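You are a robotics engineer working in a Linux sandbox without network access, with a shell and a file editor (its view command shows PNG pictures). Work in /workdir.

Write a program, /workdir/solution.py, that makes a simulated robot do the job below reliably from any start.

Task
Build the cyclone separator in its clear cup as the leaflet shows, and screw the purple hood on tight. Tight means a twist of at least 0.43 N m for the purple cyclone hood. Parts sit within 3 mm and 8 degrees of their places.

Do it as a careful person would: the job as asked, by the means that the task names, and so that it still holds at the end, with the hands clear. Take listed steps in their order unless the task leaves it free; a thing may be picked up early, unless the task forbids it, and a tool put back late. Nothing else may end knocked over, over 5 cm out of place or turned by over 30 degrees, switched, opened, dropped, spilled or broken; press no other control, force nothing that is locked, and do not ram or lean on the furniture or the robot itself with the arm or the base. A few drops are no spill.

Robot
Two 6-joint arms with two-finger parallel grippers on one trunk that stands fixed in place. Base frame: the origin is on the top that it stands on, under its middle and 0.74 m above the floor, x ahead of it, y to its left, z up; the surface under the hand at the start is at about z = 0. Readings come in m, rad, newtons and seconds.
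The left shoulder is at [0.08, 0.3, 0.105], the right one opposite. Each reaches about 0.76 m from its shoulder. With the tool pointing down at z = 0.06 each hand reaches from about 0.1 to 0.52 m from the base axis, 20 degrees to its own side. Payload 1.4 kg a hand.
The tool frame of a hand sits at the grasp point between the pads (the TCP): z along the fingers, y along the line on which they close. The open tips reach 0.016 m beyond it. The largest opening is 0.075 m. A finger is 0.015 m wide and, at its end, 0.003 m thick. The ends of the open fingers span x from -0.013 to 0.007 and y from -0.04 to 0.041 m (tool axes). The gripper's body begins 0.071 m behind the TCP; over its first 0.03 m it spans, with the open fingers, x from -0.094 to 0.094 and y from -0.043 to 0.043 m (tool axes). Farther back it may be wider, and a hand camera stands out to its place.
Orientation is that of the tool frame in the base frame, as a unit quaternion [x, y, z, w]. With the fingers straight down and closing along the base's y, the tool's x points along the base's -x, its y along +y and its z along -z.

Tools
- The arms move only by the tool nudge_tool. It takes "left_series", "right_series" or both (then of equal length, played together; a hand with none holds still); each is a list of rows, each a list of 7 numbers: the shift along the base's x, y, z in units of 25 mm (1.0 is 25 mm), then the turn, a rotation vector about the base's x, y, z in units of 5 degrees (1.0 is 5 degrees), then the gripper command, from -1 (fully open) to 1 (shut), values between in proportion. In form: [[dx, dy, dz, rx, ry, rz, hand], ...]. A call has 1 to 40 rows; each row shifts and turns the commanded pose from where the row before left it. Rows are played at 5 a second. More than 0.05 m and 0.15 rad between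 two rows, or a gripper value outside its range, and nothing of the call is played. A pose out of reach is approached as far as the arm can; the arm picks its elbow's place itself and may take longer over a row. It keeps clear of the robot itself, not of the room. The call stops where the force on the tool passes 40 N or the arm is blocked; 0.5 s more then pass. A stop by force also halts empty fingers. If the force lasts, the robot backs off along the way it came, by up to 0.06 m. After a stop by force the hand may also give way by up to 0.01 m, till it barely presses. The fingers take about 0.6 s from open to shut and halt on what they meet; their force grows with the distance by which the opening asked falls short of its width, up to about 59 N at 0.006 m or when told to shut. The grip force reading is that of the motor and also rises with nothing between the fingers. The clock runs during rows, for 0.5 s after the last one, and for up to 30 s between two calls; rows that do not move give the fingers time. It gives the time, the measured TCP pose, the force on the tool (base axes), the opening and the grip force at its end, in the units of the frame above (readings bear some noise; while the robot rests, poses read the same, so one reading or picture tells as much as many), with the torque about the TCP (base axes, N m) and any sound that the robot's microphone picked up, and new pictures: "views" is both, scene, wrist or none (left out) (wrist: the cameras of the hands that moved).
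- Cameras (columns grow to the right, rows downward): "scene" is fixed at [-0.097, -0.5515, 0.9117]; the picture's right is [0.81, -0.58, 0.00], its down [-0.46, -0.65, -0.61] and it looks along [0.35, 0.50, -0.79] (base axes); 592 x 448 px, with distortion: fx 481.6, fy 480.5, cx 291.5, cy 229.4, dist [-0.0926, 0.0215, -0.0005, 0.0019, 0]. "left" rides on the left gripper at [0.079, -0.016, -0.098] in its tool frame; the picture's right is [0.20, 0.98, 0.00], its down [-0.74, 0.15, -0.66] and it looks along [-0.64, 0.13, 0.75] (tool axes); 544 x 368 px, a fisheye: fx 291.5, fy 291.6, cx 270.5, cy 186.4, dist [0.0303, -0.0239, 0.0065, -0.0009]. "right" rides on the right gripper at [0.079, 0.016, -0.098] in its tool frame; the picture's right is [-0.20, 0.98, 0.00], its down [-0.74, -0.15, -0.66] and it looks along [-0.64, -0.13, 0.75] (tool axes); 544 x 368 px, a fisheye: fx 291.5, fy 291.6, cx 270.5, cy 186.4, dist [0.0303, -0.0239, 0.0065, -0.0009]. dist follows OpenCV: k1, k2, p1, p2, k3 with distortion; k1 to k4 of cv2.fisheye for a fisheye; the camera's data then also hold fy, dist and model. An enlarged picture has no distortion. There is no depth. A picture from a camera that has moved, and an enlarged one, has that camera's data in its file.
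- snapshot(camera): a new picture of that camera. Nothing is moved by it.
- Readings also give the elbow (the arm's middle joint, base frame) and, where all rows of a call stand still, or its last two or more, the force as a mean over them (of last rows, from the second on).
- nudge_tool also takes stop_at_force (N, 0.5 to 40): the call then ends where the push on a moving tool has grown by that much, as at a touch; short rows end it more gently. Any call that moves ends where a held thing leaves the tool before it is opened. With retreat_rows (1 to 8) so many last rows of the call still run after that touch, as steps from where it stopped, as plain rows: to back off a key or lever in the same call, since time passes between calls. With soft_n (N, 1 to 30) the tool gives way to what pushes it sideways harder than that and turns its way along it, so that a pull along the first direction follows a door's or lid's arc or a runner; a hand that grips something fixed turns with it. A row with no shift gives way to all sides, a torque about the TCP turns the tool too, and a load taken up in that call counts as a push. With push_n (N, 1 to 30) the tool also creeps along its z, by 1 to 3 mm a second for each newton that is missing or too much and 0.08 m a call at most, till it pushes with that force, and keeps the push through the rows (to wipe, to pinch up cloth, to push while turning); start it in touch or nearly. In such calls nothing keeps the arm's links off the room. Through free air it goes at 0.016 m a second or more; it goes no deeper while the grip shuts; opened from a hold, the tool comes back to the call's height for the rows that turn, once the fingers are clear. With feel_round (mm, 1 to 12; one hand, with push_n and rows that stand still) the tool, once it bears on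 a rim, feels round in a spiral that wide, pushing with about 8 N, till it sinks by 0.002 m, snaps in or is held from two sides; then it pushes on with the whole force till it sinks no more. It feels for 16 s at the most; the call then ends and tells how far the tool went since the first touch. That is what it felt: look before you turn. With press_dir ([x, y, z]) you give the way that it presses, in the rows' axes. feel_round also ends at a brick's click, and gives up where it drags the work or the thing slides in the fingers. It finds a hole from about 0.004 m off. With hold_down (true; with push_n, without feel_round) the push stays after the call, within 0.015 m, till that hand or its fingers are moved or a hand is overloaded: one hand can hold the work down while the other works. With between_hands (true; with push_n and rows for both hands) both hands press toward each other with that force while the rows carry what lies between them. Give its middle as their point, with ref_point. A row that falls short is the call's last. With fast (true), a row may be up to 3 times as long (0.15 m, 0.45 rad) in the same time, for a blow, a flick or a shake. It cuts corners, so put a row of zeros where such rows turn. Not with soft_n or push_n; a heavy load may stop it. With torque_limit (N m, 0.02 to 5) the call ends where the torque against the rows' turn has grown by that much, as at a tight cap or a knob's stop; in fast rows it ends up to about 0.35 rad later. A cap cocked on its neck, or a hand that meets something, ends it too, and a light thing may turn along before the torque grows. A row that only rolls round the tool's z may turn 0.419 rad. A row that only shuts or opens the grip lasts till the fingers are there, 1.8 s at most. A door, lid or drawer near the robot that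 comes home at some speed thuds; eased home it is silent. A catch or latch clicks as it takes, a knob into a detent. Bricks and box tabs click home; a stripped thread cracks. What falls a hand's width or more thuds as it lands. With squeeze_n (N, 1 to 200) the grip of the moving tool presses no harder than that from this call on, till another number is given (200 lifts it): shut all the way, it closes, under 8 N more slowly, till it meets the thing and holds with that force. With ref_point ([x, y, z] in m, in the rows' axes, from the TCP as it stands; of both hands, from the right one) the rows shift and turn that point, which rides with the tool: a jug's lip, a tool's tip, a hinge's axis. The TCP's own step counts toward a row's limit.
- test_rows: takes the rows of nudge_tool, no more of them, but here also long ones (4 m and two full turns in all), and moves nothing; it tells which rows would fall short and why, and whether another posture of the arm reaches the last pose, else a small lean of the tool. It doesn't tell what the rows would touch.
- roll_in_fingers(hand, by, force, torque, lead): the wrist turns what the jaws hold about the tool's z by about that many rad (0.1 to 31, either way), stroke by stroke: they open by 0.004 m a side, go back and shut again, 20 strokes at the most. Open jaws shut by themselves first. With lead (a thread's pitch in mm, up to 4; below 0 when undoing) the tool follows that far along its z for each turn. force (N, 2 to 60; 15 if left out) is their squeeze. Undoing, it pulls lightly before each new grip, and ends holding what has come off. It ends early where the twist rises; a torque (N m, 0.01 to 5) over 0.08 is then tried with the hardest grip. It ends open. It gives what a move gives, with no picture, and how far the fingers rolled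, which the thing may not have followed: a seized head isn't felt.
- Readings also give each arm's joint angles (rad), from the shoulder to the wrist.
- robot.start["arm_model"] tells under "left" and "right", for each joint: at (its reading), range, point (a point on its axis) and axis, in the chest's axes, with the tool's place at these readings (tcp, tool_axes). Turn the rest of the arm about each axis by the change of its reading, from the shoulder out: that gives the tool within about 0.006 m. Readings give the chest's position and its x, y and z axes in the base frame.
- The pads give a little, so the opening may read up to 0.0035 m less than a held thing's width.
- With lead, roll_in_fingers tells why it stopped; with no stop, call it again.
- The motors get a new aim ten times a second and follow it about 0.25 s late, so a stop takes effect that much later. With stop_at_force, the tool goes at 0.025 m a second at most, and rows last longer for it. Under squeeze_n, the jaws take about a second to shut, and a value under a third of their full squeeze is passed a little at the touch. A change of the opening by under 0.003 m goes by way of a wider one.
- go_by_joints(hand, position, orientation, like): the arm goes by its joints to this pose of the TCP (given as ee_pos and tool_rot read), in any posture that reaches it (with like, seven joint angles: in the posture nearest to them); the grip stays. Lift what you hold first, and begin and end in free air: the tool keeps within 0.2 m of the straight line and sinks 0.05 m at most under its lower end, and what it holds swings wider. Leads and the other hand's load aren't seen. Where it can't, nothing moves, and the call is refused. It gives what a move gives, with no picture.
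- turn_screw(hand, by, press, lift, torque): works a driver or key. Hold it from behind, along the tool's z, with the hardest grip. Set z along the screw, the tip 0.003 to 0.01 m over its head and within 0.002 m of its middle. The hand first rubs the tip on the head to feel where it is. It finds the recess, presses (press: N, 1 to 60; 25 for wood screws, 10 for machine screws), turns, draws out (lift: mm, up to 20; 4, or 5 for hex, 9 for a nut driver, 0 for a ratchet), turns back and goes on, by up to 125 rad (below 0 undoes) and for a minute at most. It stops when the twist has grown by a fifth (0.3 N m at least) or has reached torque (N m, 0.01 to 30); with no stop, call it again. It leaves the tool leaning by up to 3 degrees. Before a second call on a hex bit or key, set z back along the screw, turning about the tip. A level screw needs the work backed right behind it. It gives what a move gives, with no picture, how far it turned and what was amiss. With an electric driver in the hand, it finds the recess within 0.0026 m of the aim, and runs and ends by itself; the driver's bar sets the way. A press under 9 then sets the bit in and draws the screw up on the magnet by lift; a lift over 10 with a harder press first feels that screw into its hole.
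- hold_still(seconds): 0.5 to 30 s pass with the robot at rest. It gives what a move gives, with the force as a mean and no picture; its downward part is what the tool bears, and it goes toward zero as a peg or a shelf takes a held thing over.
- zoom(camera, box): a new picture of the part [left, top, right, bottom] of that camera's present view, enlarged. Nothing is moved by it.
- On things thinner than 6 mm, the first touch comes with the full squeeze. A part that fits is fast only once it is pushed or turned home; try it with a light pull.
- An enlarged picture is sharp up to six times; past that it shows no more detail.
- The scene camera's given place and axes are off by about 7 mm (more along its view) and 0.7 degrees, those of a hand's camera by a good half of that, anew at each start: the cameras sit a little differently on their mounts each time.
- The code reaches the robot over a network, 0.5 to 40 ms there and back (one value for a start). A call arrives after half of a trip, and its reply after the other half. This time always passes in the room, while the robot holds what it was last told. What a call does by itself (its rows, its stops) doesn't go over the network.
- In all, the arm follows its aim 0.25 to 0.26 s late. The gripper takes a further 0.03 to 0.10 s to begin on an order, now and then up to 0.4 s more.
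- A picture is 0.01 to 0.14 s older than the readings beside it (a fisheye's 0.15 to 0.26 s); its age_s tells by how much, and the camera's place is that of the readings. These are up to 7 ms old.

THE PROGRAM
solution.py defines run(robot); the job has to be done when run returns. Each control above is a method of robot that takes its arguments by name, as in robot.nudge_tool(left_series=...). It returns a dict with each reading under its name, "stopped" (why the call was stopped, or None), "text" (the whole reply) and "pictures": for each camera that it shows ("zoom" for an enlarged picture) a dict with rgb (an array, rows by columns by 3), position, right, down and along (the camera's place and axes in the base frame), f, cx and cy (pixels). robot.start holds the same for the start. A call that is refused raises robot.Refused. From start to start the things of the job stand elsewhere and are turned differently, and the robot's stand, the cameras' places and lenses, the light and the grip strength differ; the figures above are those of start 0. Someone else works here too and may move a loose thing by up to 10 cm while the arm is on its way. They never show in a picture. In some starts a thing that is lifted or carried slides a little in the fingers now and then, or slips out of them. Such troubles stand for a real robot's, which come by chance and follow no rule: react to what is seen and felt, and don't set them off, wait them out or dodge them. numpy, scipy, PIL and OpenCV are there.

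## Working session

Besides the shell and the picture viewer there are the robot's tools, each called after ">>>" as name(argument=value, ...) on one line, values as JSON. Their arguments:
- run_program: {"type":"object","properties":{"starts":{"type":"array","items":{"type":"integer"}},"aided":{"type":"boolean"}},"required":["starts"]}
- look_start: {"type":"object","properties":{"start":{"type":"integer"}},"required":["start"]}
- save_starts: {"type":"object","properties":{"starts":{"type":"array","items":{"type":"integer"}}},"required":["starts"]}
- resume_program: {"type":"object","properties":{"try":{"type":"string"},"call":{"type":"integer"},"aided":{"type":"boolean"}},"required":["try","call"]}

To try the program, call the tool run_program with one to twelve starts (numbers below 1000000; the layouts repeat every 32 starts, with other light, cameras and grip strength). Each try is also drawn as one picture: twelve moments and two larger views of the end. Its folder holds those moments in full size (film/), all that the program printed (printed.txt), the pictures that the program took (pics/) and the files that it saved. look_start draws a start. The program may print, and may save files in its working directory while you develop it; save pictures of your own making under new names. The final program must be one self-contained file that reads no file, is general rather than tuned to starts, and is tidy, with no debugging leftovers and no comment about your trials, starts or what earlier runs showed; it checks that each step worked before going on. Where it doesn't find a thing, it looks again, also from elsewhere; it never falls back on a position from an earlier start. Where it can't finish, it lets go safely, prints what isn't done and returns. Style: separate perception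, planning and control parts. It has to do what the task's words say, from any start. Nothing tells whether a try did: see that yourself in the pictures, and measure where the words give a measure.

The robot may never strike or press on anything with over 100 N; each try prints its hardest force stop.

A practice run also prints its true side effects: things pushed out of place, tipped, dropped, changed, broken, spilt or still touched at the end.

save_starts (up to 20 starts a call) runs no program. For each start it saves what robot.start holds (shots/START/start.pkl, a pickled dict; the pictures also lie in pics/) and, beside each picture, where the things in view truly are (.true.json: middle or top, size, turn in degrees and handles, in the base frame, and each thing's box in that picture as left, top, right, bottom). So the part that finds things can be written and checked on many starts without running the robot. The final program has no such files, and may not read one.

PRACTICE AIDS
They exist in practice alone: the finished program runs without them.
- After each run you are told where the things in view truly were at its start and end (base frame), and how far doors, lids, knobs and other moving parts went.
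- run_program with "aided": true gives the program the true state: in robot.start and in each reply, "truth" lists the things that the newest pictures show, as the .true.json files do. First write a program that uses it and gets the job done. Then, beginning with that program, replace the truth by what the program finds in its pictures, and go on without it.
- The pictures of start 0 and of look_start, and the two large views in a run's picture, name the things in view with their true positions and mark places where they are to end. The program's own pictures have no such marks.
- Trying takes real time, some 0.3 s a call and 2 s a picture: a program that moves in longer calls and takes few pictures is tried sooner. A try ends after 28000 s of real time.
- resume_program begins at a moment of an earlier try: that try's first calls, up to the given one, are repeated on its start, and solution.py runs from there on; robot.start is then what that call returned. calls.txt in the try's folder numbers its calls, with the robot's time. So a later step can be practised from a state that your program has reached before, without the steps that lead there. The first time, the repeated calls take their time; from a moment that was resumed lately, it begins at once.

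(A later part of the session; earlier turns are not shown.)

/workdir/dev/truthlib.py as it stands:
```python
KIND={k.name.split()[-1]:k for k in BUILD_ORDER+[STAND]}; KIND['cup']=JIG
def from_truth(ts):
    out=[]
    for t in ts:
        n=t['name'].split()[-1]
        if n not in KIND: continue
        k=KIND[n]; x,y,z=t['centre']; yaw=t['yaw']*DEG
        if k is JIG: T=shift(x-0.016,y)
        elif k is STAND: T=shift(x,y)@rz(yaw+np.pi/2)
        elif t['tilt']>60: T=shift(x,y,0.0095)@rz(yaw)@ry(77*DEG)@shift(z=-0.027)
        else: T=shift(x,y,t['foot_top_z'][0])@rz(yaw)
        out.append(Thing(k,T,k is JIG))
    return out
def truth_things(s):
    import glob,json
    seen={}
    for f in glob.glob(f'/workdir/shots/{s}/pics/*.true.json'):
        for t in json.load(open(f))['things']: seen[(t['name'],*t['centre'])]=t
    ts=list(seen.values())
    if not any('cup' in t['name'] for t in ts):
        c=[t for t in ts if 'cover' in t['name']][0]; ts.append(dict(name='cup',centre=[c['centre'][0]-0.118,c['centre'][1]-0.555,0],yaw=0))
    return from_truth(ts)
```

```bash
cd /workdir; cat src/g_job.py src/e_control.py
```

```text
# =============================================================================
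# The job: building
# =============================================================================

ATTEMPTS = 12           # at each step
REFUSALS = 32           # ways of getting at a part that are tried in one attempt
CREEP = 0.5 * MM        # how far the soft arm stretches while it presses
PRESS = 0.007           # how far the aim goes beyond a seat, to press the part home
STALLED = 0.0045        # a part that stays this much higher than its aim has caught on something
WIGGLE = np.vstack([circle(2 * MM, 5, -0.003), (0, 0, -0.003)])
NUDGES = np.array([(0, 0), (0, 0), (1.5, 0), (-1.5, 0), (0, 1.5), (0, -1.5)]) * MM
TIGHT_TWIST = 0.58      # N m over the twist of free running; 0.43 is asked for
THREAD_STIFFNESS = 0.028 / DEG
LEAST_TURN, MOST_TURN = 270 * DEG, 1000 * DEG


class Screwing:
    """Turns the hood on its thread, stroke by stroke, and keeps count."""

    def __init__(self, hood):
        self.hood, self.turned, self.moments = hood, 0.0, []

    @property
    def lacking(self):
        """How much twist is still to come; the readings include the joints' friction."""
        if not self.moments:
            return TIGHT_TWIST
        return TIGHT_TWIST + np.clip(np.median(self.moments[:12]), 0, 0.3) - self.moments[-1]

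    def tools(self, grips):
        """Tool poses for grips on the hood, at the height that it has now come down to."""
        return shift(z=-THREAD_LEAD * self.turned) @ shift(*place(self.hood.pose)) @ grips

    def tighten(self, arm, stroke):
        """Clockwise strokes till the twist says that the hood is tight."""
        while self.lacking > 0.03:
            if self.turned > MOST_TURN:
                raise Trouble("it does not get tight")
            arm.grip(self.hood)
            angle, end = 0.0, STROKE_STEP * (len(stroke) - 1)
            while self.lacking > 0.03 and angle < end - DEG:
                step = min(np.clip(self.lacking / THREAD_STIFFNESS, 3 * DEG, 20 * DEG), end - angle)
                way = self.tools(rz(-angle - step * np.r_[0.5, 1]) @ stroke[0])
                arm.straight(shift(z=-PRESS) @ way, TRAVEL, touching=True)
                if not arm.holds(HOOD):
                    raise Trouble("the fingers have slipped off")
                angle, self.turned = angle + step, self.turned + step
                self.moments.append(arm.read("moment")[2])
            arm.let_go(openings(HOOD)[0])
            if self.lacking > 0.03:
                arm.straight(self.tools(stroke[::-4]), TRAVEL)

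    def undo(self, arm, stroke):
        """Strokes the other way, till the hood is off its thread."""
        for _ in range(int(self.turned / (STROKE_STEP * (len(stroke) - 1)) + 1.5)):
            arm.straight(self.tools(stroke[::4]), TRAVEL)
            arm.grip(self.hood)
            self.turned = max(0, self.turned - STROKE_STEP * (len(stroke) - 1))
            arm.straight(self.tools(stroke[::-4]), CARRY, touching=True)
            arm.let_go(openings(HOOD)[0])


class Job:
    def __init__(self, robot):
        link = Link(robot)
        self.arms = {name: Arm(link, name) for name in SIDE}
        self.bench = Bench()
        self.mover = Mover(self.arms, self.bench)
        self.eyes = Eyes(link, self.arms, self.bench)
        self.scout = Scout(self.arms, self.bench, self.eyes, self.mover)
        self.screwing, self.tight = None, False

    def run(self):
        """Takes the leaflet's steps in their order; one that fails is tried again."""
        self.mover.rise()
        self.scout.survey()
        attempts = Counter()
        while not self.tight:
            to_do = self.bench.to_do
            kind = to_do[0] if to_do else HOOD
            attempts[len(to_do)] += 1
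            if attempts[len(to_do)] == 1:
                for arm in self.arms.values():
                    arm.setbacks.clear()
            if attempts[len(to_do)] > ATTEMPTS:
                raise Trouble(f"too many attempts with the {kind.name} have failed")
            try:
                self.build_in(kind) if to_do else self.screw_tight()
            except Trouble as trouble:
                print(f"The {kind.name}: {trouble}.")
                self.recover()

    def build_in(self, kind):
        """Makes one move with a part of this kind: into its seat, or to a stopover."""
        built = len(self.bench.assembly)
        self.scout.update(kind)
        if len(self.bench.assembly) > built:
            return
        arm, move = self.go_for(kind)
        try:
            self.pick(arm, move)
            self.put(arm, move.spot)
        except Trouble:
            arm.setbacks.append(arm.goal)
            raise

    def go_for(self, kind):
        """Chooses a move that the robot accepts, and brings the hand before the part."""
        things = self.bench.loose(kind)
        if not things:
            raise Trouble("it was not found")
        things = [thing for thing in things if self.bench.over_cup(thing)] or things
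        planner = MovePlanner(self.mover.spaces())
        for _ in range(REFUSALS):
            thing, seat = planner.match(things, self.bench.seats(kind))
            move = planner.first_move(thing, seat, self.bench.stopovers(thing, thing.pose))
            arm = self.arms[move.hand]
            if move.cost == np.inf:
                break
            if self.mover.approach(arm, move.tool @ BACK_OFF, move.tool, openings(kind)[0]):
                return arm, move
        raise Trouble("neither hand can get at it")

    def pick(self, arm, move):
        self.scout.confirm(arm, move.thing)
        way = [move.tool @ shift(z=-0.035), move.tool]
        if not arm.accepts(arm.corners_through([arm.tool, *way])):
            raise OutOfReach(f"the {arm.name} arm cannot reach it")
        arm.straight(way, APPROACH)
        arm.settle(move.tool, PAD, 1.8 * MM)
        arm.grip(move.thing)
        height = lift_height(self.mover.space(arm), move.thing, move.thing.pose)
        arm.straight([shift(z=height) @ arm.tool], APPROACH)
        self.scout.check_grip(arm)

    def carry(self, arm, spot):
        """Brings the held part over the spot, turned as suits the arm best."""
        thing, space = arm.load.thing, self.mover.space(arm)
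        options = rz(np.arange(0, 2 * np.pi - DEG, spot.period or 3 * DEG)) @ inv(arm.load.pose)
        costs = place_cost(space, thing, spot, options)
        for _ in range(REFUSALS // 4 if np.isfinite(costs.min()) else 0):
            grip = options[(costs + space.aversion(spot.pose @ options)).argmin()]
            over = over_spot(arm.model, thing.kind, spot, grip)
            if self.mover.approach(arm, over, spot.pose @ grip):
                return
        raise Trouble("it cannot be put there as it is held")

    def put(self, arm, spot):
        """Puts the held part at the spot, and looks whether it sits there."""
        thing = arm.load.thing
        self.carry(arm, spot)
        target = spot.pose
        for nudge in NUDGES:
            above = shift(z=spot.entry + LOOK_ABOVE) @ tool_for(arm, target, spot.period)
            arm.straight([above], APPROACH)
            self.scout.check_grip(arm)
            target, _ = self.scout.apparent(arm, spot, arm.held)
            if self.lower(arm, spot, shift(*nudge) @ target):
                break
        else:
            raise Trouble("it does not go in")
        thing.pose = spot.pose @ inv(target) @ arm.held.pose
        arm.let_go(openings(thing.kind)[1])
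        self.mover.back_off(arm)
        self.bench.lose(thing)
        found = self.scout.inspect(arm, thing, spot)
        if not found or found.fixed != spot.final:
            raise Trouble("it is not seen to sit right")
        self.bench.things.append(found)

    def lower(self, arm, spot, target):
        """Lowers the held part onto the target; whether it went all the way."""
        tool = tool_for(arm, target, spot.period)
        out = (place(tool) - arm.model.foot) * (1, 1, 0)
        tool = shift(*-CREEP * out / norm(out)) @ tool
        poised = shift(z=spot.entry + 0.003) @ tool
        arm.straight([poised], INSERT)
        arm.settle(poised, place(arm.load.pose), 1.2 * MM)
        first = max(spot.entry - 0.009, -PRESS)
        for height in np.linspace(first, -PRESS, int(np.ceil((first + PRESS) / 0.02)) + 1):
            for way in (shift(z=[height]), shift(*WIGGLE.T) @ shift(z=height)):
                arm.straight(way @ tool, INSERT, touching=True)
                if place(arm.held.pose)[2] - place(target)[2] < max(height, 0) + STALLED:
                    break
            else:
                return False
        arm.settle(shift(z=-0.002) @ tool, place(arm.load.pose), 1.0 * MM)
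        return True

    def screw_tight(self):
        """Screws the hood tight; if it jams on the way, frees it to be put on anew."""
        screwing = self.screwing = self.screwing or Screwing(self.bench.assembly[-1])
        hand, stroke = screwing_stroke(self.mover.spaces(), screwing.hood)
        if hand is None:
            raise Trouble("neither hand can turn it")
        arm, start = self.arms[hand], screwing.tools(stroke[0])
        if not self.mover.approach(arm, start @ BACK_OFF, start, openings(HOOD)[0]):
            raise Trouble(f"the {hand} arm cannot reach it")
        arm.straight([start], APPROACH)
        screwing.tighten(arm, stroke)
        if screwing.turned < LEAST_TURN:
            screwing.undo(arm, stroke)
            screwing.hood.fixed, self.screwing = False, None
            raise Trouble("it jams before it is down")
        self.tight = True
        self.mover.back_off(arm)

    def recover(self):
        """After a trouble: puts down what is still held, and draws the hand back."""
        arm = self.mover.active
        if not arm:
            return
        thing = arm.load and arm.load.thing
        if thing and not thing.fixed:
            for spot in [*self.bench.stopovers(thing, arm.held.pose), Spot(thing.pose)]:
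                with suppress(Trouble):
                    if arm.holds(thing.kind):
                        return self.put(arm, spot)
            if arm.load:
                thing.pose = arm.held.pose
                self.bench.lose(thing)
        with suppress(Trouble):
            arm.let_go(min(max(arm.opening, arm.width + 0.011), FULL_OPENING))
            self.mover.back_off(arm)


def run(robot):
    job = Job(robot)
    try:
        job.run()
    except Trouble as trouble:
        parts = [f"the {kind.name}" for kind in dict.fromkeys(job.bench.to_do)]
        print(f"Stopped: {trouble}. Not done: {', '.join([*parts, 'screwing the hood tight'])}.")
    try:
        if job.mover.active:
            job.mover.park(job.mover.active)
    except Trouble as trouble:
        print(f"The hand could not be parked: {trouble}.")


# =============================================================================
# Control: one arm
# =============================================================================

FRICTION_LAG = np.array([0.3, 0.75, 0.5, 0.45, 0.3, 0.3]) * DEG
BACKLASH = np.array([0.175, 0, 0, 0, 0, 0]) * DEG
TRAVEL, CARRY, APPROACH, INSERT = 0.2, 0.15, 0.06, 0.03     # metres a second
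ROW_UNITS = np.repeat([25 * MM, 5 * DEG], 3)
MOST_ROWS = 40
EACH = np.arange(6)


class Link:
    """The robot and its latest readings."""

    def __init__(self, robot):
        self.robot, self.readings = robot, dict(robot.start)

    def call(self, control, **arguments):
        try:
            reply = getattr(self.robot, control)(**arguments)
        except self.robot.Refused as refusal:
            raise Trouble(f"{control} was refused: {refusal}") from None
        self.readings.update(reply)
        return reply


class Arm:
    """Moves one arm through joint angles, making up for the lag of its soft joints."""

    def __init__(self, link, name):
        self.link, self.name, self.side = link, name, SIDE[name]
        self.aim = self.readout
        self.trend = np.zeros(6, int)                       # the way each joint last turned
        self.lags = np.outer((0, 1, -1), FRICTION_LAG)      # one row for each trend
        self.opening, self.load = FULL_OPENING, None
        self.goal, self.setbacks = None, []                 # tool poses: at work, and failed at
        self.home, self.parking = self.readout, parkings(self.side)[0]
        camera = reported_pose(link.readings["pictures"][name])
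        tool = shift(*self.read("ee_pos"))
        tool[:3, :3] = Rotation.from_quat(self.read("tool_rot")).as_matrix()
        self.calibration = Calibration(ArmModel(self.side, inv(tool) @ camera))

    def read(self, what):
        return np.array(self.link.readings[f"{self.name}_{what}"])

    @property
    def readout(self):
        return np.delete(self.read("joint angles"), 2)

    @property
    def joints(self):
        return self.readout - self.trend * BACKLASH

    @property
    def model(self):
        return self.calibration.model

    @property
    def tool(self):
        return self.model.tool(self.joints)

    @property
    def width(self):
        return float(self.read("gripper_width"))

    @property
    def held(self):
        """The part in the fingers, where it now is."""
        return self.load.thing.at(self.tool @ self.load.pose)

    def series(self, aims):
        poses = forward(self.side, np.vstack([self.aim, aims]))
        fingers = np.full(len(aims), 1 - 2 * self.opening / FULL_OPENING)
        rows = np.c_[gap(poses[1:], poses[:-1]) / ROW_UNITS, fingers]
        return {f"{self.name}_series": rows.tolist()}

    def accepts(self, corners):
        """Whether the robot itself would let the arm move through these joint angles."""
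        aims = self.aims_along(corners, TRAVEL)[0]
        aims = aims[::-(len(aims) // MOST_ROWS + 1)][::-1]
        return "every row is in reach" in self.link.call("test_rows", **self.series(aims))["text"]

    def corners_through(self, tools):
        """Joint angles along the straight lines between the tool poses."""
        corners = self.model.solve(np.vstack([line(a, b)[1:] for a, b in zip(tools, tools[1:])]))
        if joint_room(corners).min() < -0.01:
            raise OutOfReach(f"the {self.name} arm cannot reach that far")
        return corners

    def play(self, aims, **options):
        aims = np.vstack([self.aim, aims])
        parts = (efforts(self.model, aims) / 0.044).astype(int) + 1
        aims = np.vstack([np.linspace(a, b, n + 1)[1:] for a, b, n in zip(aims, aims[1:], parts)])
        for first in range(0, len(aims), MOST_ROWS):
            batch = aims[first:first + MOST_ROWS]
            stopped = self.link.call("nudge_tool", **self.series(batch), **options)["stopped"]
            self.aim = self.readout if stopped else batch[-1]
            if stopped:
                raise Trouble(f"the {self.name} arm was stopped: {stopped}")

    def reset_aim(self):
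        """Makes the robot's commanded pose the present one, from which rows then count."""
        aim = self.readout
        tool = forward(self.side, aim)
        self.link.call("go_by_joints", hand=self.name, position=place(tool).tolist(),
                       orientation=Rotation.from_matrix(tool[:3, :3]).as_quat().tolist(),
                       like=self.read("joint angles").tolist())
        self.aim = aim

    def aims_along(self, corners, speed):
        """Aims that run ahead of each joint that has to turn; the last trend; which ones turn."""
        reached, trend = self.joints, self.trend
        aim = self.readout + np.clip(self.aim - self.readout, self.lags[-1], self.lags[1])
        aims, driven = [], np.zeros(6, bool)
        for joints in timed(self.model, np.vstack([reached, corners]), speed)[1:]:
            ahead = joints - reached
            turns = (np.abs(ahead) > 0.1 * DEG) | (driven & (ahead * trend > 0))
            trend = np.where(turns, np.sign(ahead), trend).astype(int)
            reached, driven = np.where(turns, joints, reached), driven | turns
            aim = np.where(turns, joints + trend * BACKLASH + self.lags[trend, EACH], aim)
            aims.append(aim)
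        return aims, trend, driven

    def follow(self, corners, speed, touching=False):
        """Moves through the joint angles; in free air it checks the result and learns the lags."""
        aims, self.trend, driven = self.aims_along(corners, speed)
        self.play(aims + aims[-1:] * (speed > INSERT))
        if touching:
            return
        if efforts(self.model, np.array([self.joints, corners[-1]]))[0] > 0.024:
            self.reset_aim()
            raise Trouble(f"the {self.name} arm fell short")
        surprise = np.clip(self.aim - self.readout - self.lags[self.trend, EACH], -DEG, DEG)
        self.lags[self.trend, EACH] += 0.5 * driven * surprise
        self.lags[-self.trend, EACH] += 0.2 * driven * surprise

    def straight(self, tools, speed, touching=False):
        """Moves the tool in straight lines through the poses."""
        self.follow(self.corners_through([self.tool, *tools]), speed, touching)

    def settle(self, tool, point, tolerance):
        """Corrects the tool till a point on it is within the tolerance, seen from above."""
        for _ in range(3):
            if norm((apply(self.tool, point[None]) - apply(tool, point[None]))[0, :2]) < tolerance:
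                break
            self.straight([tool], INSERT)

    def set_fingers(self, opening, **options):
        self.opening = opening
        self.play([self.aim] * 3, **options)

    def holds(self, kind):
        return self.opening == 0 and abs(self.width / MM - kind.width) < kind.slack

    def grip(self, thing):
        self.set_fingers(0.0, squeeze_n=thing.kind.squeeze)
        if not self.holds(thing.kind):
            raise Trouble(f"the fingers closed to {self.width / MM:.0f} mm")
        pose = inv(self.tool) @ thing.pose
        across = np.cross((0, 1, 0), pose[:3, 2])       # the pads turn its axis square to them
        squaring = np.r_[0, 0, 0, across / norm(across) * np.arcsin(pose[1, 2])]
        self.load = Load(thing, twist(squaring, PAD) @ pose)

    def let_go(self, opening):
        """Stops pressing, then opens the fingers."""
        self.play([self.readout])
        self.load = None
        self.set_fingers(opening)


# =============================================================================
# Control: the hands' ways over the bench
# =============================================================================

TALLEST_PART = 0.11


class Mover:
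    """Brings one hand at a time from posture to posture, while the other is parked."""

    def __init__(self, arms, bench):
        self.arms, self.bench, self.active = arms, bench, None

    def space(self, arm, high=False):
        """What the arm has to avoid; high also keeps it above parts that are not known."""
        other, = (other for other in self.arms.values() if other is not arm)
        return Space(arm.model, self.bench.obstacles, arm_balls(other.model, other.parking),
                     TALLEST_PART if high else 0.0, arm.setbacks)

    def spaces(self):
        return {name: self.space(arm) for name, arm in self.arms.items() if arm.calibration.done}

    def rise(self):
        """Lifts both hands from where they start."""
        for arm in self.arms.values():
            up = shift(z=0.015) @ arm.tool
            leaning = shift(*place(up)[:2], 0.2) @ pointing(0, 25 * DEG)
            arm.follow(arm.model.solve(np.array([up, leaning])), CARRY, touching=True)
            arm.reset_aim()

    def travel(self, arm, end, opening=None, then=None):
        """Moves the arm to the joint angles, provided that it can then go on to a tool pose."""
        if joint_room(end) < 0:
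            raise OutOfReach(f"the {arm.name} arm cannot reach that far")
        if self.active not in (None, arm):
            self.park(self.active)
        if opening not in (None, arm.opening):
            arm.set_fingers(opening)
        width = max(arm.opening, arm.width)
        space = self.space(arm, high=bool(self.bench.missing()))
        if space.clearance(np.array([arm.joints, end]), width, arm.load).min() < TIGHT:
            space = self.space(arm)
        onward = [] if then is None else arm.corners_through([arm.model.tool(end), then])
        for way in routes(space, arm.joints, end, width, arm.load):
            if arm.accepts([*way[1:], *onward]):
                self.active = arm
                arm.follow(way[1:], CARRY if arm.load else TRAVEL)
                return
        raise OutOfReach(f"no free way was found for the {arm.name} arm")

    def approach(self, arm, near, goal, opening=None):
        """Travels to a tool pose near the goal; if the arm cannot, it shuns that goal from now."""
        arm.goal = goal
        try:
            self.travel(arm, arm.model.solve(near), opening, then=goal)
        except OutOfReach:
            arm.setbacks += [goal, goal]
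            return False
        return True

    def park(self, arm):
        if np.abs(arm.joints - arm.parking).max() > 3 * DEG:
            self.travel(arm, arm.parking)
        self.active = None

    def back_off(self, arm):
        """Draws the hand back along its fingers, or else upward, as far as it can."""
        tools = np.array([arm.tool @ BACK_OFF, shift(z=0.045) @ arm.tool, shift(z=0.02) @ arm.tool])
        for tool in tools[joint_room(arm.model.solve(tools)) > 0][:1]:
            arm.straight([tool], APPROACH)
```

```bash
cd /workdir; cat src/d_planning.py
```

```text
# =============================================================================
# Planning: clearance and paths
# =============================================================================

ROOMY = 0.05        # clearances above this are all the same
TIGHT = 0.003       # the least clearance that is allowed
BERTH = 0.025       # the clearance wanted on the way
ROW_TIME = 0.2


@dataclass
class Load:
    """A part in the fingers, with its pose in the tool frame."""
    thing: Thing
    pose: np.ndarray


@dataclass
class Space:
    """All that one arm has to keep clear of."""
    model: ArmModel
    things: list
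    other_arm: np.ndarray       # balls that fill it
    floor: float = 0.0          # the hand stays above this height
    setbacks: list = ()         # tool poses at which moves have failed

    def among(self, things):
        return replace(self, things=[*self.things, *things])

    def aversion(self, tools):
        """A cost for tool poses that are like those of the setbacks."""
        alike = np.zeros(tools.shape[:-2])
        for failed in self.setbacks:
            alike += np.exp(-((gap(tools, failed) / np.repeat([0.04, 25 * DEG], 3)) ** 2).sum(-1))
        return 1.5 * alike ** 2

    def clearance(self, joints, opening, load=None, target=None):
        """The least distance to anything, for each set of joint angles.

        With a target the hand is at work on it: the fingers may touch it, and
        may come closer to the table and the assembly, which are known best.
        """
        tool = self.model.tool(joints)
        fingers = moved_balls(tool, finger_balls(opening))
        links, hand = np.split(arm_balls(self.model, joints), [sum(map(len, LINK_BALLS))], 1)
        if load:
            hull = load.thing.kind.shape.hull
            carried = moved_balls(tool @ load.pose, np.c_[hull, np.zeros(len(hull))])
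            hand = np.concatenate([hand, carried], 1)
        leeway = 3 if target else 1
        tips = (fingers[..., 2] - fingers[..., 3]).min(1) - self.floor
        found = [np.where(tips > 0.0015, ROOMY, tips) if target else tips,
                 (hand[..., 2] - hand[..., 3]).min(1) - self.floor]
        for thing in self.things:
            if load and thing is load.thing:
                continue
            found.append(self.to_thing(thing, hand))
            if thing.kind is not ARM_FOOT:
                found.append(self.to_thing(thing, links))
            if thing is not target:
                found.append(self.to_thing(thing, fingers) * (leeway if thing.fixed else 1))
        found.append(body_room(self.model.side, joints, opening) + 2 * TIGHT)
        found.append(self.to_balls(np.concatenate([links, hand, fingers[:, ::6]], 1)[:, ::2],
                                   self.other_arm[None]) - 0.02)
        return np.minimum(np.min(found, 0), ROOMY)

    @staticmethod
    def to_thing(thing, balls):
        reach = thing.kind.shape.size + ROOMY + balls[..., 3]
        near = ((balls[..., :3] - thing.middle) ** 2).sum(-1) < reach ** 2
        distance = np.full(near.shape, np.inf)
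        if near.any():
            distance[near] = thing.distance(balls[near][:, :3]) - balls[near][:, 3]
        return distance.min(1)

    @staticmethod
    def to_balls(balls, others):
        a, b = balls[..., :3], others[..., :3]
        square = ((a * a).sum(-1)[:, :, None] + (b * b).sum(-1)[:, None]
                  - 2 * a @ b.swapaxes(1, 2))
        return (np.sqrt(np.abs(square)) - balls[..., 3:] - others[:, None, :, 3]).min((1, 2))


def efforts(model, joints):
    """How long each leg between joint angles is, turns counted as metres too."""
    tools = model.tool(joints)
    steps = gap(tools[1:], tools[:-1])
    return np.max([norm(steps[:, :3], axis=1), 0.33 * norm(steps[:, 3:], axis=1),
                   0.25 * np.abs(np.diff(joints, axis=0)).max(1)], 0)


def timed(model, corners, speed):
    """Joint angles row by row along the corners, starting and ending gently."""
    dense = np.vstack([np.linspace(a, b, 6)[:-1] for a, b in zip(corners, corners[1:])]
                      + [corners[-1]])
    along = np.r_[0, np.cumsum(efforts(model, dense) + 1e-9)]
    count = int(np.ceil(along[-1] / (speed * ROW_TIME)))
    ticks = np.linspace(0, along[-1], 4 * count + 1)
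    even = np.c_[tuple(np.interp(ticks, along, column) for column in dense.T)]
    padded = np.pad(even, ((4, 4), (0, 0)), "edge")
    return np.lib.stride_tricks.sliding_window_view(padded, 5, axis=0).mean(-1)[::4]


def raised(model, joints, random, count=150):
    """Joint angles that lift the hand from here, by various amounts and ways."""
    tool = model.tool(joints)
    out = (place(tool) - model.foot) * (1, 1, 0)
    radius = norm(out)
    rise, pull, lean = random.random((3, count, 1))
    steps = np.c_[rise * (0, 0, 0.22) + pull ** 2 * (0.3 - radius) * out / radius,
                  lean ** 2 * np.cross(out / radius, (0, 0, 1)) * 35 * DEG]
    options = model.solve(twist(steps, place(tool)) @ tool)
    return np.vstack([joints, options[joint_room(options) > 0.04]])


def routes(space, start, end, opening, load=None, berth=BERTH):
    """Collision-free ways between two postures, as lists of corners, best first."""
    random = np.random.default_rng(0)
    first, second = (raised(space.model, joints, random) for joints in (start, end))
    picks = [(0, 0)] + [(random.integers(len(first)) * (random.random() > 0.2),
                         random.integers(len(second)) * (random.random() > 0.2))
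                        for _ in range(120)]
    ways = [np.array([start, first[i], second[j], end]) for i, j in dict.fromkeys(picks)]
    lengths = [efforts(space.model, way).sum() for way in ways]
    at_ends = space.clearance(np.array([start, end]), opening, load)
    least = min(TIGHT * berth / BERTH, at_ends.min() - 0.001)
    found = []
    for index in np.argsort(lengths):
        if len(found) > 2 and lengths[index] > sorted(cost for cost, _ in found)[1]:
            break
        clear = space.clearance(timed(space.model, ways[index], 0.06), opening, load)
        if clear.min() > least:
            crowding = np.maximum(1 - clear / berth, 0) ** 2
            found.append((lengths[index] + 0.4 * crowding.sum(), index))
    return [ways[index] for _, index in sorted(found)[:4]]


def parkings(side):
    """High postures that are turned away from the other arm."""
    outward, radius = np.array([(45, 80, 115, 115), (0.25, 0.25, 0.25, 0.38)])
    return backward(side, shift(*BASE * (1, side, 0)) @ rz(side * outward * DEG)
                    @ shift(radius, 0, 0.28) @ pointing(0, 42 * DEG))


def lookouts(space, count=2500):
    """Assorted postures in which the hand is well clear of everything."""
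    low, high = (-110, 0.1, 0.14, -75, -10, -25), (110, 0.5, 0.32, 75, 55, 25)
    azimuth, radius, height, yaw, pitch, roll = np.random.default_rng(0).uniform(
        low, high, (count, 6)).T
    joints = space.model.solve(shift(*space.model.foot) @ rz(azimuth * DEG)
                               @ shift(radius, 0, height)
                               @ pointing(yaw * DEG, pitch * DEG, roll * DEG))
    joints = joints[joint_room(joints) > 0.07]
    return joints[space.clearance(joints, FULL_OPENING) > BERTH]


# =============================================================================
# Planning: which hand grips a part how
# =============================================================================

PITCHES = np.arange(-30, 61, 5) * DEG
ALL_PITCHES = np.arange(-180, 180, 5) * DEG
SPINS = np.arange(24) * 15 * DEG
SKEWS = span(45, 15) * DEG
BACK_OFF = shift(z=-0.045)
LOOK_ABOVE = 0.007
LIFT = 0.025
LEAST_ROOM = 0.01
DETOUR_COST = 12.0
HIGHEST_COST = 45.0
STROKE_STEP = 5 * DEG


@dataclass
class Spot:
    """Where a part is to be put, and the heights above it that matter on the way."""
    pose: np.ndarray
    entry: float = 0.005
    clear: float = LIFT
    final: bool = False
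    period: float = 0.0
    neighbours: tuple = ()      # things that may come to stand round it

    def above(self, height):
        return shift(z=height) @ self.pose


@dataclass
class Move:
    """One pick and place; the grip is the tool's pose in the part's frame."""
    cost: float
    hand: str
    thing: Thing
    grip: np.ndarray
    spot: Spot

    @property
    def tool(self):
        return self.thing.pose @ self.grip


def openings(kind):
    """The fingers' opening before they grip a part, and when they let it go."""
    width = kind.width * MM
    return min(width + 0.024, FULL_OPENING), width + 0.011


def grips(kind):
    """Tool poses in the part's frame: a row for each way to hold it, a column for each spin."""
    pitch, side = grid(ALL_PITCHES if kind.lying else PITCHES, (-1, 1) if kind.aside else (0,))
    height = (kind.tips + 5 * np.cos(pitch) + 6.5 * np.abs(np.sin(pitch))) * MM
    ways = shift(0, side * kind.aside * MM, height) @ pointing(0, pitch) @ shift(*-PAD)
    return rz(SPINS) @ ways[:, None]


def posture_cost(space, tools, opening, load=None, target=None):
    """What speaks against each tool pose: tight room, joint limits, a long reach."""
    joints = space.model.solve(tools)
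    room = joint_room(joints)
    valid = room > LEAST_ROOM
    cost = np.full(room.shape, np.inf)
    if valid.any():
        clear = space.clearance(joints[valid], opening, load, target)
        reach = norm((place(tools[valid]) - space.model.foot)[:, :2], axis=1)
        cost[valid] = np.where(clear > 0, (0.02 / np.clip(clear, 1e-4, 0.02)) ** 2 - 1, np.inf)
        cost[valid] += (np.maximum(0.15 / room[valid], 1) ** 2 - 1 + ((reach - 0.3) / 0.25) ** 2
                        + (joints[valid][:, 5] / (90 * DEG)) ** 2)
    return cost


def worst_cost(space, stages, opening, target):
    """The highest cost over the stages; the fingers should close along a level line."""
    slant = np.abs(stages[0][..., 2, 1])
    cost = np.where(slant < np.sin(31 * DEG), (slant / 0.2) ** 2, np.inf)
    for tools in stages:
        cost[joint_room(space.model.solve(tools)) < LEAST_ROOM] = np.inf
    for tools in stages:
        viable = np.isfinite(cost)
        cost[viable] = np.maximum(cost[viable],
                                  posture_cost(space, tools[viable], opening, target=target))
    return cost


def lift_height(space, thing, pose):
    """How far a part has to go straight up from the pose to be free of all else."""
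    hull = thing.at(pose).hull
    near = [other for other in space.things if other is not thing
            and norm(other.middle - place(pose)) < other.kind.shape.size + 0.15]
    for height in np.arange(LIFT, 0.1, 0.01):
        if all(other.distance(hull + (0, 0, height)).min() > TIGHT for other in near):
            break
    return height


def pick_cost(space, thing, pose, grip):
    tools = pose @ grip
    lifted = shift(z=lift_height(space, thing, pose)) @ tools
    cost = worst_cost(space, [tools, tools @ BACK_OFF, lifted], openings(thing.kind)[0], thing)
    pitch = np.arctan2(-grip[..., 2, 0], -grip[..., 2, 2])
    return cost + np.minimum(((pitch - 22 * DEG) / (20 * DEG)) ** 2, 6)


def over_spot(model, kind, spot, grip):
    """The tool with the part over the assembly, leaning it as little as the reach allows."""
    out = (place(spot.pose) - model.foot) * (1, 1, 0)
    axis = np.cross(out / norm(out), (0, 0, 1))
    tools = None
    for lean in np.array([18, 12, 6, 0]) * DEG:
        part = spot.above(spot.clear + kind.shape.radius * np.sin(lean))
        option = twist(np.r_[0, 0, 0, axis * lean], place(part)) @ part @ grip
        fits = joint_room(model.solve(option)) > 0.06
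        tools = option if tools is None else np.where(fits[..., None, None], option, tools)
    return tools


def place_cost(space, thing, spot, grip):
    tools = spot.pose @ grip
    stages = [tools, tools @ BACK_OFF, spot.above(spot.entry + LOOK_ABOVE) @ grip,
              over_spot(space.model, thing.kind, spot, grip)]
    return worst_cost(space.among(spot.neighbours), stages, openings(thing.kind)[1], thing)


def spin_to(target, pose, period):
    """The turn about the target's axis that it allows and that is nearest to the pose."""
    spin = heading(inv(target) @ pose)
    return round(spin / period) * period if period else spin


def tool_for(arm, target, period):
    """The tool pose that brings the arm's load to the target with the least turning."""
    return target @ rz(spin_to(target, arm.held.pose, period)) @ inv(arm.load.pose)


def pairings(period):
    """Which spins at the pick (rows) go with which at the place (columns)."""
    if not period:
        return np.zeros((len(SPINS), len(SPINS)))
    return np.where(np.abs(wrap(SPINS[:, None] - SPINS, period)) < DEG, 0, np.inf)


def least_sum(picking, placing):
    """The cost of the best move, from the costs of each way of holding at both its ends."""
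    return (picking + placing).min(-1)


class MovePlanner:
    """Finds the best way of bringing parts to spots, in the world as it stands."""

    def __init__(self, spaces):
        self.spaces = spaces
        self.known = {}

    def table(self, cost_of, thing, where):
        """The costs of picking at a pose, or of placing at a spot, by hand, way and spin."""
        grip, picks = grips(thing.kind), cost_of is pick_cost
        pose = where if picks else where.pose
        key = (pose.tobytes(), thing if picks else len(where.neighbours))
            costs = np.array([cost_of(space, thing, where, grip) for space in self.spaces.values()])
            self.known[key] = np.where(costs < HIGHEST_COST, costs, np.inf)
        return self.known[key] + [space.aversion(pose @ grip) for space in self.spaces.values()]

    def picking(self, things, poses):
        return np.array([self.table(pick_cost, thing, pose).min(2).ravel()
                         for thing, pose in zip(things, poses)])

    def placing(self, thing, spots):
        return np.array([self.table(place_cost, thing, spot).min(2).ravel() for spot in spots])

    def pose_to_grip(self, thing):
        """A lying part that is hard to get at is gripped askew, and turns as the fingers close."""
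        if tilt(thing.pose) < 45 * DEG:
            return thing.pose
        pivot = place(thing.pose @ shift(z=thing.kind.tips * MM))
        poses = twist(np.outer(SKEWS, (0, 0, 0, 0, 0, 1)), pivot) @ thing.pose
        return poses[(self.picking(itertools.repeat(thing), poses).min(1)
                      + 20 * np.abs(SKEWS)).argmin()]

    def direct(self, thing, pose, spot):
        """The best single move from the pose to the spot."""
        cost = (self.table(pick_cost, thing, pose)[..., None] + pairings(spot.period)
                + self.table(place_cost, thing, spot)[:, :, None])
        hand, way, spin, _ = np.unravel_index(cost.argmin(), cost.shape)
        grip = inv(thing.pose) @ pose @ grips(thing.kind)[way, spin]
        return Move(cost.min(), list(self.spaces)[hand], thing, grip, spot)

    def match(self, things, spots):
        """The part and spot to begin with: the pair that would lose most by waiting."""
        crowded = [replace(spot, neighbours=[Thing(things[0].kind, other.pose, fixed=True)
                                             for other in spots if other is not spot])
                   for spot in spots] if len(spots) > 1 else spots
        picking = self.picking(things, [thing.pose for thing in things])[:, None]
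        now, later = (np.minimum(least_sum(picking, self.placing(things[0], ends)), HIGHEST_COST)
                      for ends in (spots, crowded))
        urgency = later - 1.5 * now
        i, j = max(zip(*linear_sum_assignment(now + 0.5 * later)), key=lambda pair: urgency[pair])
        return things[i], spots[j]

    def first_move(self, thing, spot, stopovers):
        """The first move on the best way to the spot, which may lead over two stopovers."""
        pose = self.pose_to_grip(thing)
        direct = self.direct(thing, pose, spot)
        if direct.cost < DETOUR_COST + 6 or not stopovers:
            return direct
        picking = self.picking(itertools.repeat(thing), [other.pose for other in stopovers])
        placing = self.placing(thing, stopovers)
        onward = least_sum(picking, self.placing(thing, [spot])) + DETOUR_COST
        hops = least_sum(picking[:, None], placing) + DETOUR_COST
        onward = np.minimum(onward, (hops + onward).min(1))
        whole = least_sum(self.picking([thing], [pose]), placing) + onward
        if whole.min() < direct.cost:
            return self.direct(thing, pose, stopovers[whole.argmin()])
        return direct


def screwing_stroke(spaces, hood):
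    """The hand and the grips, in clockwise order, of the best stroke on the hood."""
    yaws = -np.arange(72 + 20) * STROKE_STEP
    grip = rz(yaws) @ grips(HOOD)[:, :1]
    tools = shift(*place(hood.pose)) @ grip
    best = (np.inf, None, None)
    for hand, space in spaces.items():
        stages = [tools, shift(z=0.006) @ tools, tools @ BACK_OFF]
        cost = worst_cost(space, stages, openings(HOOD)[0], hood)
        cost += ((PITCHES[:, None] - 20 * DEG) / (20 * DEG)) ** 2 + space.aversion(tools)
        for count in (21, 17, 13, 9):
            worst = np.lib.stride_tricks.sliding_window_view(cost, count, axis=1).max(-1)
            way, first = np.unravel_index(worst.argmin(), worst.shape)
            total = worst[way, first] + 100 / count
            if total < best[0]:
                best = (total, hand, grip[way, first:first + count])
    return best[1:]
```

```bash
cd /workdir; cat dev/cams.py dev/parktest.py dev/wrap.py dev/lib.py; cat build.sh
```

```text
exec(open('/workdir/dev/lib.py').read())
import re
def all_cams():
    jig={}
    for d in glob.glob('/workdir/shots/*'):
        s=int(d.split('/')[-1])
        try: jig[s%32]=[t for t in truth_things(s) if t.kind is JIG][0]
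        except Exception: pass
    cams={}
    for f in glob.glob('/workdir/runs/0*_start*/pics/000_scene.json')+glob.glob('/workdir/shots/*/pics/000_scene.json'):
        s=int(re.search(r'(?:start|shots/)(\d+)',f).group(1)); j=json.load(open(f))
        if s%32 in jig: cams[s]=(dict(j,rgb=cv2.imread(f[:-4]+'png')[...,::-1]),jig[s%32])
    return dict(sorted(cams.items()))
exec(open('/workdir/dev/cams.py').read())
C=all_cams()
M={h:ArmModel(SIDE[h],nominal(h)) for h in SIDE}
shapes=[(0.25,0.28,42),(0.38,0.28,42),(0.36,0.2,28),(0.45,0.2,45),(0.52,0.2,60),(0.58,0.2,75)]
outs=[10,30,50,70,90,115,140]
cand=[(o,)+s for o in outs for s in shapes]
def post(side,c): return backward(side,shift(*BASE*(1,side,0))@rz(side*c[0]*DEG)@shift(c[1],0,c[2])@pointing(0,c[3]*DEG))
for s in shapes: q=post(1,(45,)+s); print(s,(q/DEG).round(),joint_room(q).round(2),'elbow z %.2f'%place(link_poses(1,q)[1])[2],'wrist z %.2f'%place(link_poses(1,q)[2])[2],'low %.3f'%(arm_balls(M['left'],q)[7:,2]-arm_balls(M['left'],q)[7:,3]).min())
J=[];R=[];keys=[]
for s,(p,j) in C.items():
    T=reported_pose(p); pts=np.vstack([apply(j.pose,JIG.dabs),j.hull[::7]]); reg=table_points((0.3,place(j.pose)[1]),0.22,0.42,0.02)+(0,0,.02)
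    base=View(p,T,[]); reg=reg[base.shows(reg)]
    for h in SIDE:
        vs=[View(p,T,arm_covers(M[h],post(SIDE[h],c),0.075,0.008)) for c in cand]
        J.append([1-v.shows(pts).mean() for v in vs]); R.append([1-v.shows(reg).mean() for v in vs]); keys.append((s,h))
J,R=np.array(J),np.array(R); pickle.dump((cand,keys,J,R),open('/tmp/park.pkl','wb'))
def rep(sel,name):
    cost=(J+2*R)[:,sel]; b=cost.argmin(1); j=J[:,sel][np.arange(len(J)),b]; r=R[:,sel][np.arange(len(J)),b]
    print(name,len(sel),'jig hidden >.1: %d >.3: %d max %.2f | region mean %.3f p90 %.2f max %.2f'%((j>.1).sum(),(j>.3).sum(),j.max(),r.mean(),np.percentile(r,90),r.max()))
    return b
rep(list(range(len(cand))),'all')
for k in range(len(shapes)): rep([i for i,c in enumerate(cand) if c[1:]==shapes[k]],str(shapes[k]))
for k in range(1,len(shapes)): rep([i for i,c in enumerate(cand) if c[1:] in (shapes[0],shapes[k])],'0+'+str(shapes[k]))
sel=[]
for _ in range(8):
    best=min(range(len(cand)),key=lambda i:((J+2*R)[:,sel+[i]].min(1)**2).sum()); sel.append(best); rep(sel,str(cand[best]))


# ============================ development logging ============================
import pickle,io,os,time,traceback,builtins
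class DEV:
    log=[]; views=[]; truth=[]; job=None; t0=time.time(); notes=[]; moves=[]
def note(*a):
    s='%6.1f '%(DEV.job.arms['left'].link.readings['clock'] if DEV.job else 0)+' '.join(str(x) for x in a)
    with open('notes.txt','a') as f: f.write(s+'\n')
def print(*a):
    note('PRINT',*a); builtins.print(*a)
class _P(pickle.Pickler):
    def persistent_id(s,o):
        if isinstance(o,Kind): return ('kind',o.name)
        if isinstance(o,View) and hasattr(o,'num'): return ('view',o.num,o.pose.tolist(),None if o.table_tint is None else list(o.table_tint))
        if isinstance(o,Thing): return ('thing',o.kind.name,o.pose.tolist(),o.fixed)
        if isinstance(o,Fit): return ('fit',o.pose.tolist(),o.motion.tolist(),float(o.support),o.count,o.information.tolist())
def _dump(o):
    b=io.BytesIO(); _P(b).dump(o); return b.getvalue()
def _append(name,o):
    with open(name,'ab') as f: pickle.dump(o,f)
def _r(v,k=1): return '['+' '.join('%.*f'%(k,x) for x in np.ravel(v))+']'
def _true_pose(t):
    n=t['name'].split()[-1]; k=KIND.get(n)
    if k is None or 'centre' not in t: return None
    return k,np.array(t['centre']),t
def _vs_truth(thing):
    j=DEV.job.bench.jig
    if j is None or DEV.true_jig is None: return ''
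    W=DEV.true_jig@inv(j.pose); m=apply(W,thing.middle[None])[0]
    c=[x for x in map(_true_pose,DEV.truth) if x and x[0] is thing.kind]
    if not c: return 'no truth'
    k,p,t=min(c,key=lambda x:norm(x[1]-m))
    s='err%s tilt %.1f/%s'%(_r((m-p)*1000),tilt(thing.pose)/DEG,t['tilt'])
    if k.period: s+=' yaw %.1f'%(wrap(heading(W@thing.pose)-t['yaw']*DEG-(np.pi/2 if k is STAND else 0),k.period)/DEG)
    return s+' true%s'%_r(p*1000,0)
DEV.true_jig=None
KIND={k.name.split()[-1]:k for k in BUILD_ORDER+[STAND]}
_call=Link.call
def _logged_call(self,control,**a):
    r=_call(self,control,**a)
    if r.get('truth'):
        DEV.truth=r['truth']
        for t in r['truth']:
            if t['name'].endswith('cup') and DEV.true_jig is None: DEV.true_jig=shift(t['centre'][0]-0.016,t['centre'][1])
    if control=='test_rows' and 'every row is in reach' not in r['text']: note('  test_rows:',r['text'][:260].replace('\n',' '))
    if control=='nudge_tool':
        extra=[l for l in r['text'].split('\n') if not l.startswith(('left','right','chest','clock','truth','head'))]
        if extra: note('  >>',str(extra)[:300])
    return r
Link.call=_logged_call
_view=Eyes.view
def _logged_view(self,camera,picture):
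    v=_view(self,camera,picture); v.num=len(DEV.views); DEV.views.append(None)
    os.makedirs('dbg',exist_ok=True); cv2.imwrite('dbg/%03d.png'%v.num,picture['rgb'][...,::-1],[cv2.IMWRITE_PNG_COMPRESSION,1]); cv2.imwrite('dbg/%03dc.png'%v.num,v.covered)
    _append('views.pkl',dict(num=v.num,camera=camera,meta={k:x for k,x in picture.items() if k!='rgb'},truth=DEV.truth,pose=v.pose,clock=self.link.readings['clock'],
        arms={h:dict(joints=a.joints,readout=a.readout,trend=a.trend,errors=a.model.errors,mount=a.model.nominal_mount,width=a.width,force=a.read('ft_force')) for h,a in self.arms.items()}))
    return v
Eyes.view=_logged_view
def _wrap(name):
    f=globals()[name]
    def g(*a):
        blob=_dump(a); t=time.process_time(); r=f(*a); t=time.process_time()-t
        n=len(DEV.log); DEV.log.append(None); j=DEV.job.bench.jig
        _append('log.pkl',dict(n=n,name=name,args=blob,result=_dump(r),jig=None if j is None else j.pose,true_jig=DEV.true_jig))
        vs=a[0] if isinstance(a[0],list) else [a[0]]; tag='#%d %s v%s %.1fs'%(n,name,vs[-1].num if vs else None,t)
        if name=='find': note(tag,a[1].name,len(r),'of',a[2],'least %.2f'%a[5],*[_r(x.middle*1000,0)+(_vs_truth(x) if DEV.job.bench.lost else '') for x in r])
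        elif name=='find_fallen': note(tag,a[1].name,'near',_r(a[2]*1000,0),'->',r and _vs_truth(r))
        elif name=='has_left':
            if r: note(tag,a[1].kind.name,'LEFT')
        elif name=='measure_camera': note(tag,'reach %.1f sup %.2f n %d'%(a[2],r[1].support,r[1].count),_r(mmdeg(gap(r[0],a[0].pose))))
        elif name=='measure_tcp': note(tag,None if r is None else _r((r-place(inv(a[1])))*1000))
        elif name=='measure_assembly': note(tag,'sup %.2f n %d'%(r.support,r.count),'top moves',_r((a[1][-1].at(r.motion@a[1][-1].pose).middle-a[1][-1].middle)*1000),_r(mmdeg(gap(r.motion,np.eye(4)))[3:]))
        else: note(tag,a[1].kind.name.split()[-1],'sup %.2f n %d'%(r.support,r.count),'moved',_r(mmdeg(gap(r.pose,a[1].pose))),_vs_truth(a[1].at(r.pose)))
        return r
    globals()[name]=g
def mmdeg(v): return np.asarray(v)*np.repeat([1000,1/DEG],3)
for _n in 'find find_fallen has_left measure_camera measure_tcp measure_assembly measure_loose measure_held measure_seated'.split(): _wrap(_n)
_follow=Arm.follow
def _logged_follow(self,corners,speed,touching=False):
    q0,a0,t0,l0=self.readout,self.aim,self.trend.copy(),self.lags.copy()
    try: _follow(self,corners,speed,touching)
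    finally:
        T=self.model.tool(np.array(corners[-1]))
        _append('moves.pkl',dict(arm=self.name,q0=q0,aim0=a0,trend0=t0,lags=l0,corners=np.array(corners),speed=speed,touching=touching,q=self.readout,aim=self.aim,trend=self.trend,load=self.load.thing.kind.name if self.load else None))
        note('   %s v%.2f%s at'%(self.name[0],speed,'T' if touching else ''),_r(place(self.tool)*1000,0),'err',_r(mmdeg(gap(self.tool,T))),'F',_r(self.read('ft_force'),0),'Mz %.2f'%self.read('moment')[2],'w %.1f'%(self.width*1000))
Arm.follow=_logged_follow
def _trace(cls,name,after=None):
    f=getattr(cls,name)
    def g(self,*a):
        t=time.time(); r=f(self,*a); note('== %s %.0fs real %.0f'%(name,time.time()-t,time.time()-DEV.t0),after(self,a,r) if after else ''); return r
    setattr(cls,name,g)
def _move(s,a,m):
    q=s.spaces[m.hand].model.solve(m.tool)
    return 'MOVE %s %s cost %.1f pitch %.0f skew %.0f final %s'%(m.thing.kind.name.upper(),m.hand,m.cost,np.degrees(np.arctan2(-m.grip[2,0],-m.grip[2,2])),np.degrees(np.arcsin(m.grip[2,1])),m.spot.final)+_r(q/DEG,0)+' to'+_r(place(m.spot.pose)*1000,0)
_trace(MovePlanner,'first_move',_move)
_trace(Scout,'inspect',lambda s,a,r:'None' if r is None else 'fixed %s off %s '%(r.fixed,_r((r.middle-a[1].at(a[2].pose).middle)*1000))+_vs_truth(r))
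_trace(Scout,'look_at',lambda s,a,r:r[0].name+' camera '+_r(place(r[0].model.camera(r[0].joints))*1000,0))
_trace(Screwing,'tighten',lambda s,a,r:'turned %.0f last %.2f base %.2f'%(s.turned/DEG,s.moments[-1],np.median(s.moments[:12])))
_trace(Scout,'calibrate',lambda s,a,r:_r(a[0].model.errors/np.r_[[DEG]*6,[MM]*3,[DEG]*3,[MM]*3,[DEG]*3])+' resid '+' '.join('%.1f'%(norm(apply(a[0].model.camera(q)@inv(c),s.bench.jig.middle[None])[0]-s.bench.jig.middle)*1000) for q,c,_ in a[0].calibration.sightings))
def _surveyed(s,a,r):
    seen={}
    for v in _load('views.pkl'):
        for t in v['truth']: seen[(t['name'],*t['centre'])]=t
    DEV.truth=list(seen.values())
    return 'base '+_r(place(s.bench.robot_base)*1000)+(' true offset '+_r(mmdeg(gap(s.bench.jig.pose,DEV.true_jig))) if DEV.true_jig is not None else '')+''.join('\n         %s %s'%(t.kind.name.split()[-1],_vs_truth(t)) for t in s.bench.things[1:])
def _load(name):
    out=[]
    with open(name,'rb') as f:
        while True:
            try: out.append(pickle.load(f))
            except EOFError: return out
_trace(Scout,'survey',_surveyed)
_trace(Job,'lower',lambda s,a,r:str(r)+' z %.1f'%((place(a[0].held.pose)[2]-place(a[2])[2])*1000))
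_init=Job.__init__
def _job_init(self,robot): _init(self,robot); DEV.job=self
Job.__init__=_job_init
_run=run
def run(robot):
    try: _run(robot)
    except Exception: print(traceback.format_exc()[-1200:])
    note('END real %.0f'%(time.time()-DEV.t0)); builtins.print('end; to do:',len(DEV.job.bench.to_do),'tight',DEV.job.tight,'real %.0f'%(time.time()-DEV.t0))
import resource
_run2=run
def run(robot):
    _run2(robot); note('END maxrss MB',resource.getrusage(resource.RUSAGE_SELF).ru_maxrss//1024,'cpu %.0f'%time.process_time())
import sys,json,glob,pickle,time,os
for f in sorted(glob.glob('/workdir/src/[a-g]*.py')): exec(compile(open(f).read(),f,'exec'))
np.set_printoptions(precision=3,suppress=True,linewidth=170)
exec(open('/workdir/dev/truthlib.py').read())
def draw(view,things,others=(),scale=1.5,col=(0,255,0),im=None,mask=True):
    if im is None:
        im=view.picture['rgb'].copy()
        if mask: im[view.covered>0]=im[view.covered>0]*0.7+np.array([70,0,0])
        im=cv2.resize(im,None,fx=scale,fy=scale,interpolation=cv2.INTER_CUBIC)
    if things:
        for u,v in Outline(view,things,others).pixels: cv2.circle(im,(int(((u+.5)*scale-.5)*16),int(((v+.5)*scale-.5)*16)),10,col,-1,cv2.LINE_AA,4)
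    return im
def tile(ims,cols,path='/tmp/m.png',scale=1):
    ims=[cv2.resize(i,None,fx=scale,fy=scale,interpolation=cv2.INTER_AREA) for i in ims] if scale!=1 else ims
    h=max(i.shape[0] for i in ims); w=max(i.shape[1] for i in ims); M=np.zeros((h*((len(ims)+cols-1)//cols),w*cols,3),np.uint8)
    for k,i in enumerate(ims): M[k//cols*h:k//cols*h+i.shape[0],k%cols*w:k%cols*w+i.shape[1]]=i
    cv2.imwrite(path,M[...,::-1])
def label(im,t): im=im.copy(); cv2.putText(im,t,(5,18),0,0.55,(0,0,0),3); cv2.putText(im,t,(5,18),0,0.55,(255,255,0),1); return im
def nominal(h):
    s=SIDE[h]; return frame([[0.2028*s,0.9792,0],[-0.7385,0.153*s,-0.657],[-0.643,0.1333*s,0.754]],(0.079,-0.016*s,-0.098))
def q6(r,h): return np.array(r[h+'_joint angles'])[[0,1,3,4,5,6]]
def mmdeg(v): return np.round(np.asarray(v)*np.repeat([1000,1/DEG],3),1)
import io
KINDS={k.name:k for k in list(globals().values()) if isinstance(k,Kind)}
def _loadall(name):
    out=[]
    if not os.path.exists(name): return out
    with open(name,'rb') as f:
        while True:
            try: out.append(pickle.load(f))
            except EOFError: return out
class Run:
    def __init__(s,n):
        n=str(n).split('.')+['*']; s.dir=sorted(glob.glob('/workdir/runs/%03d_start%s'%(int(n[0]),n[1])))[-1]; s.views=_loadall(s.dir+'/views.pkl'); s.log=_loadall(s.dir+'/log.pkl'); s.cache={}
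        s.jig=next((e['jig'] for e in s.log if e['jig'] is not None),None); s.true_jig=s.log[-1]['true_jig'] if s.log else None
    @property
    def moves(s): return _loadall(s.dir+'/moves.pkl')
    def view(s,n,pose=None,tint=None):
        m=s.views[n]; v=View(dict(m['meta'],rgb=cv2.imread(s.dir+'/dbg/%03d.png'%n)[...,::-1].copy()),m['pose'] if pose is None else np.array(pose),[])
        v.covered=cv2.imread(s.dir+'/dbg/%03dc.png'%n,0); v.table_tint=None if tint is None else np.array(tint); v.num=n; v.info=m; return v
    def un(s,blob):
        things={}
        class U(pickle.Unpickler):
            def persistent_load(u,p):
                if p[0]=='kind': return KINDS[p[1]]
                if p[0]=='view': return s.view(*p[1:])
                if p[0]=='thing': return things.setdefault(str(p),Thing(KINDS[p[1]],np.array(p[2]),p[3]))
                if p[0]=='fit': return Fit(np.array(p[1]),np.array(p[2]),p[3],p[4],np.array(p[5]))
        return U(io.BytesIO(blob)).load()
    def call(s,n): e=s.log[n]; return e['name'],s.un(e['args']),s.un(e['result'])
    def truth(s,vnum):
        "true things of a view, in the program's world"
        W=s.jig@inv(s.true_jig); return [t.at(W@t.pose) for t in from_truth(s.views[vnum]['truth'])]
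    def picture(s,n,scale=1,again=False):
        name,a,r=s.call(n)
        if again: r=globals()[name](*a)
        v=a[0][-1] if isinstance(a[0],list) else a[0]
        if name=='measure_camera': v.pose=r[0]; return label(draw(v,[a[1]],scale=scale),'#%d %.2f'%(n,r[1].support))
        if name=='measure_assembly': return label(draw(v,[t.at(r.motion@t.pose) for t in a[1]],a[2],scale=scale),'#%d %.2f'%(n,r.support))
        im=draw(v,[a[1]],a[2],scale=scale,col=(255,0,0))
        if name=='has_left': return label(im,'#%d %s'%(n,r))
        return label(draw(v,[a[1].at(r.pose)],a[2],scale=scale,im=im),'#%d %s %.2f'%(n,name[8:],r.support))
#!/bin/bash
cd /workdir; cat src/[a-g]*.py > solution.py
if [ "$1" != final ]; then cat dev/wrap.py >> solution.py; [ -n "$2" ] && cat "$2" >> solution.py; fi
python3 -m py_compile solution.py && wc -l solution.py
```

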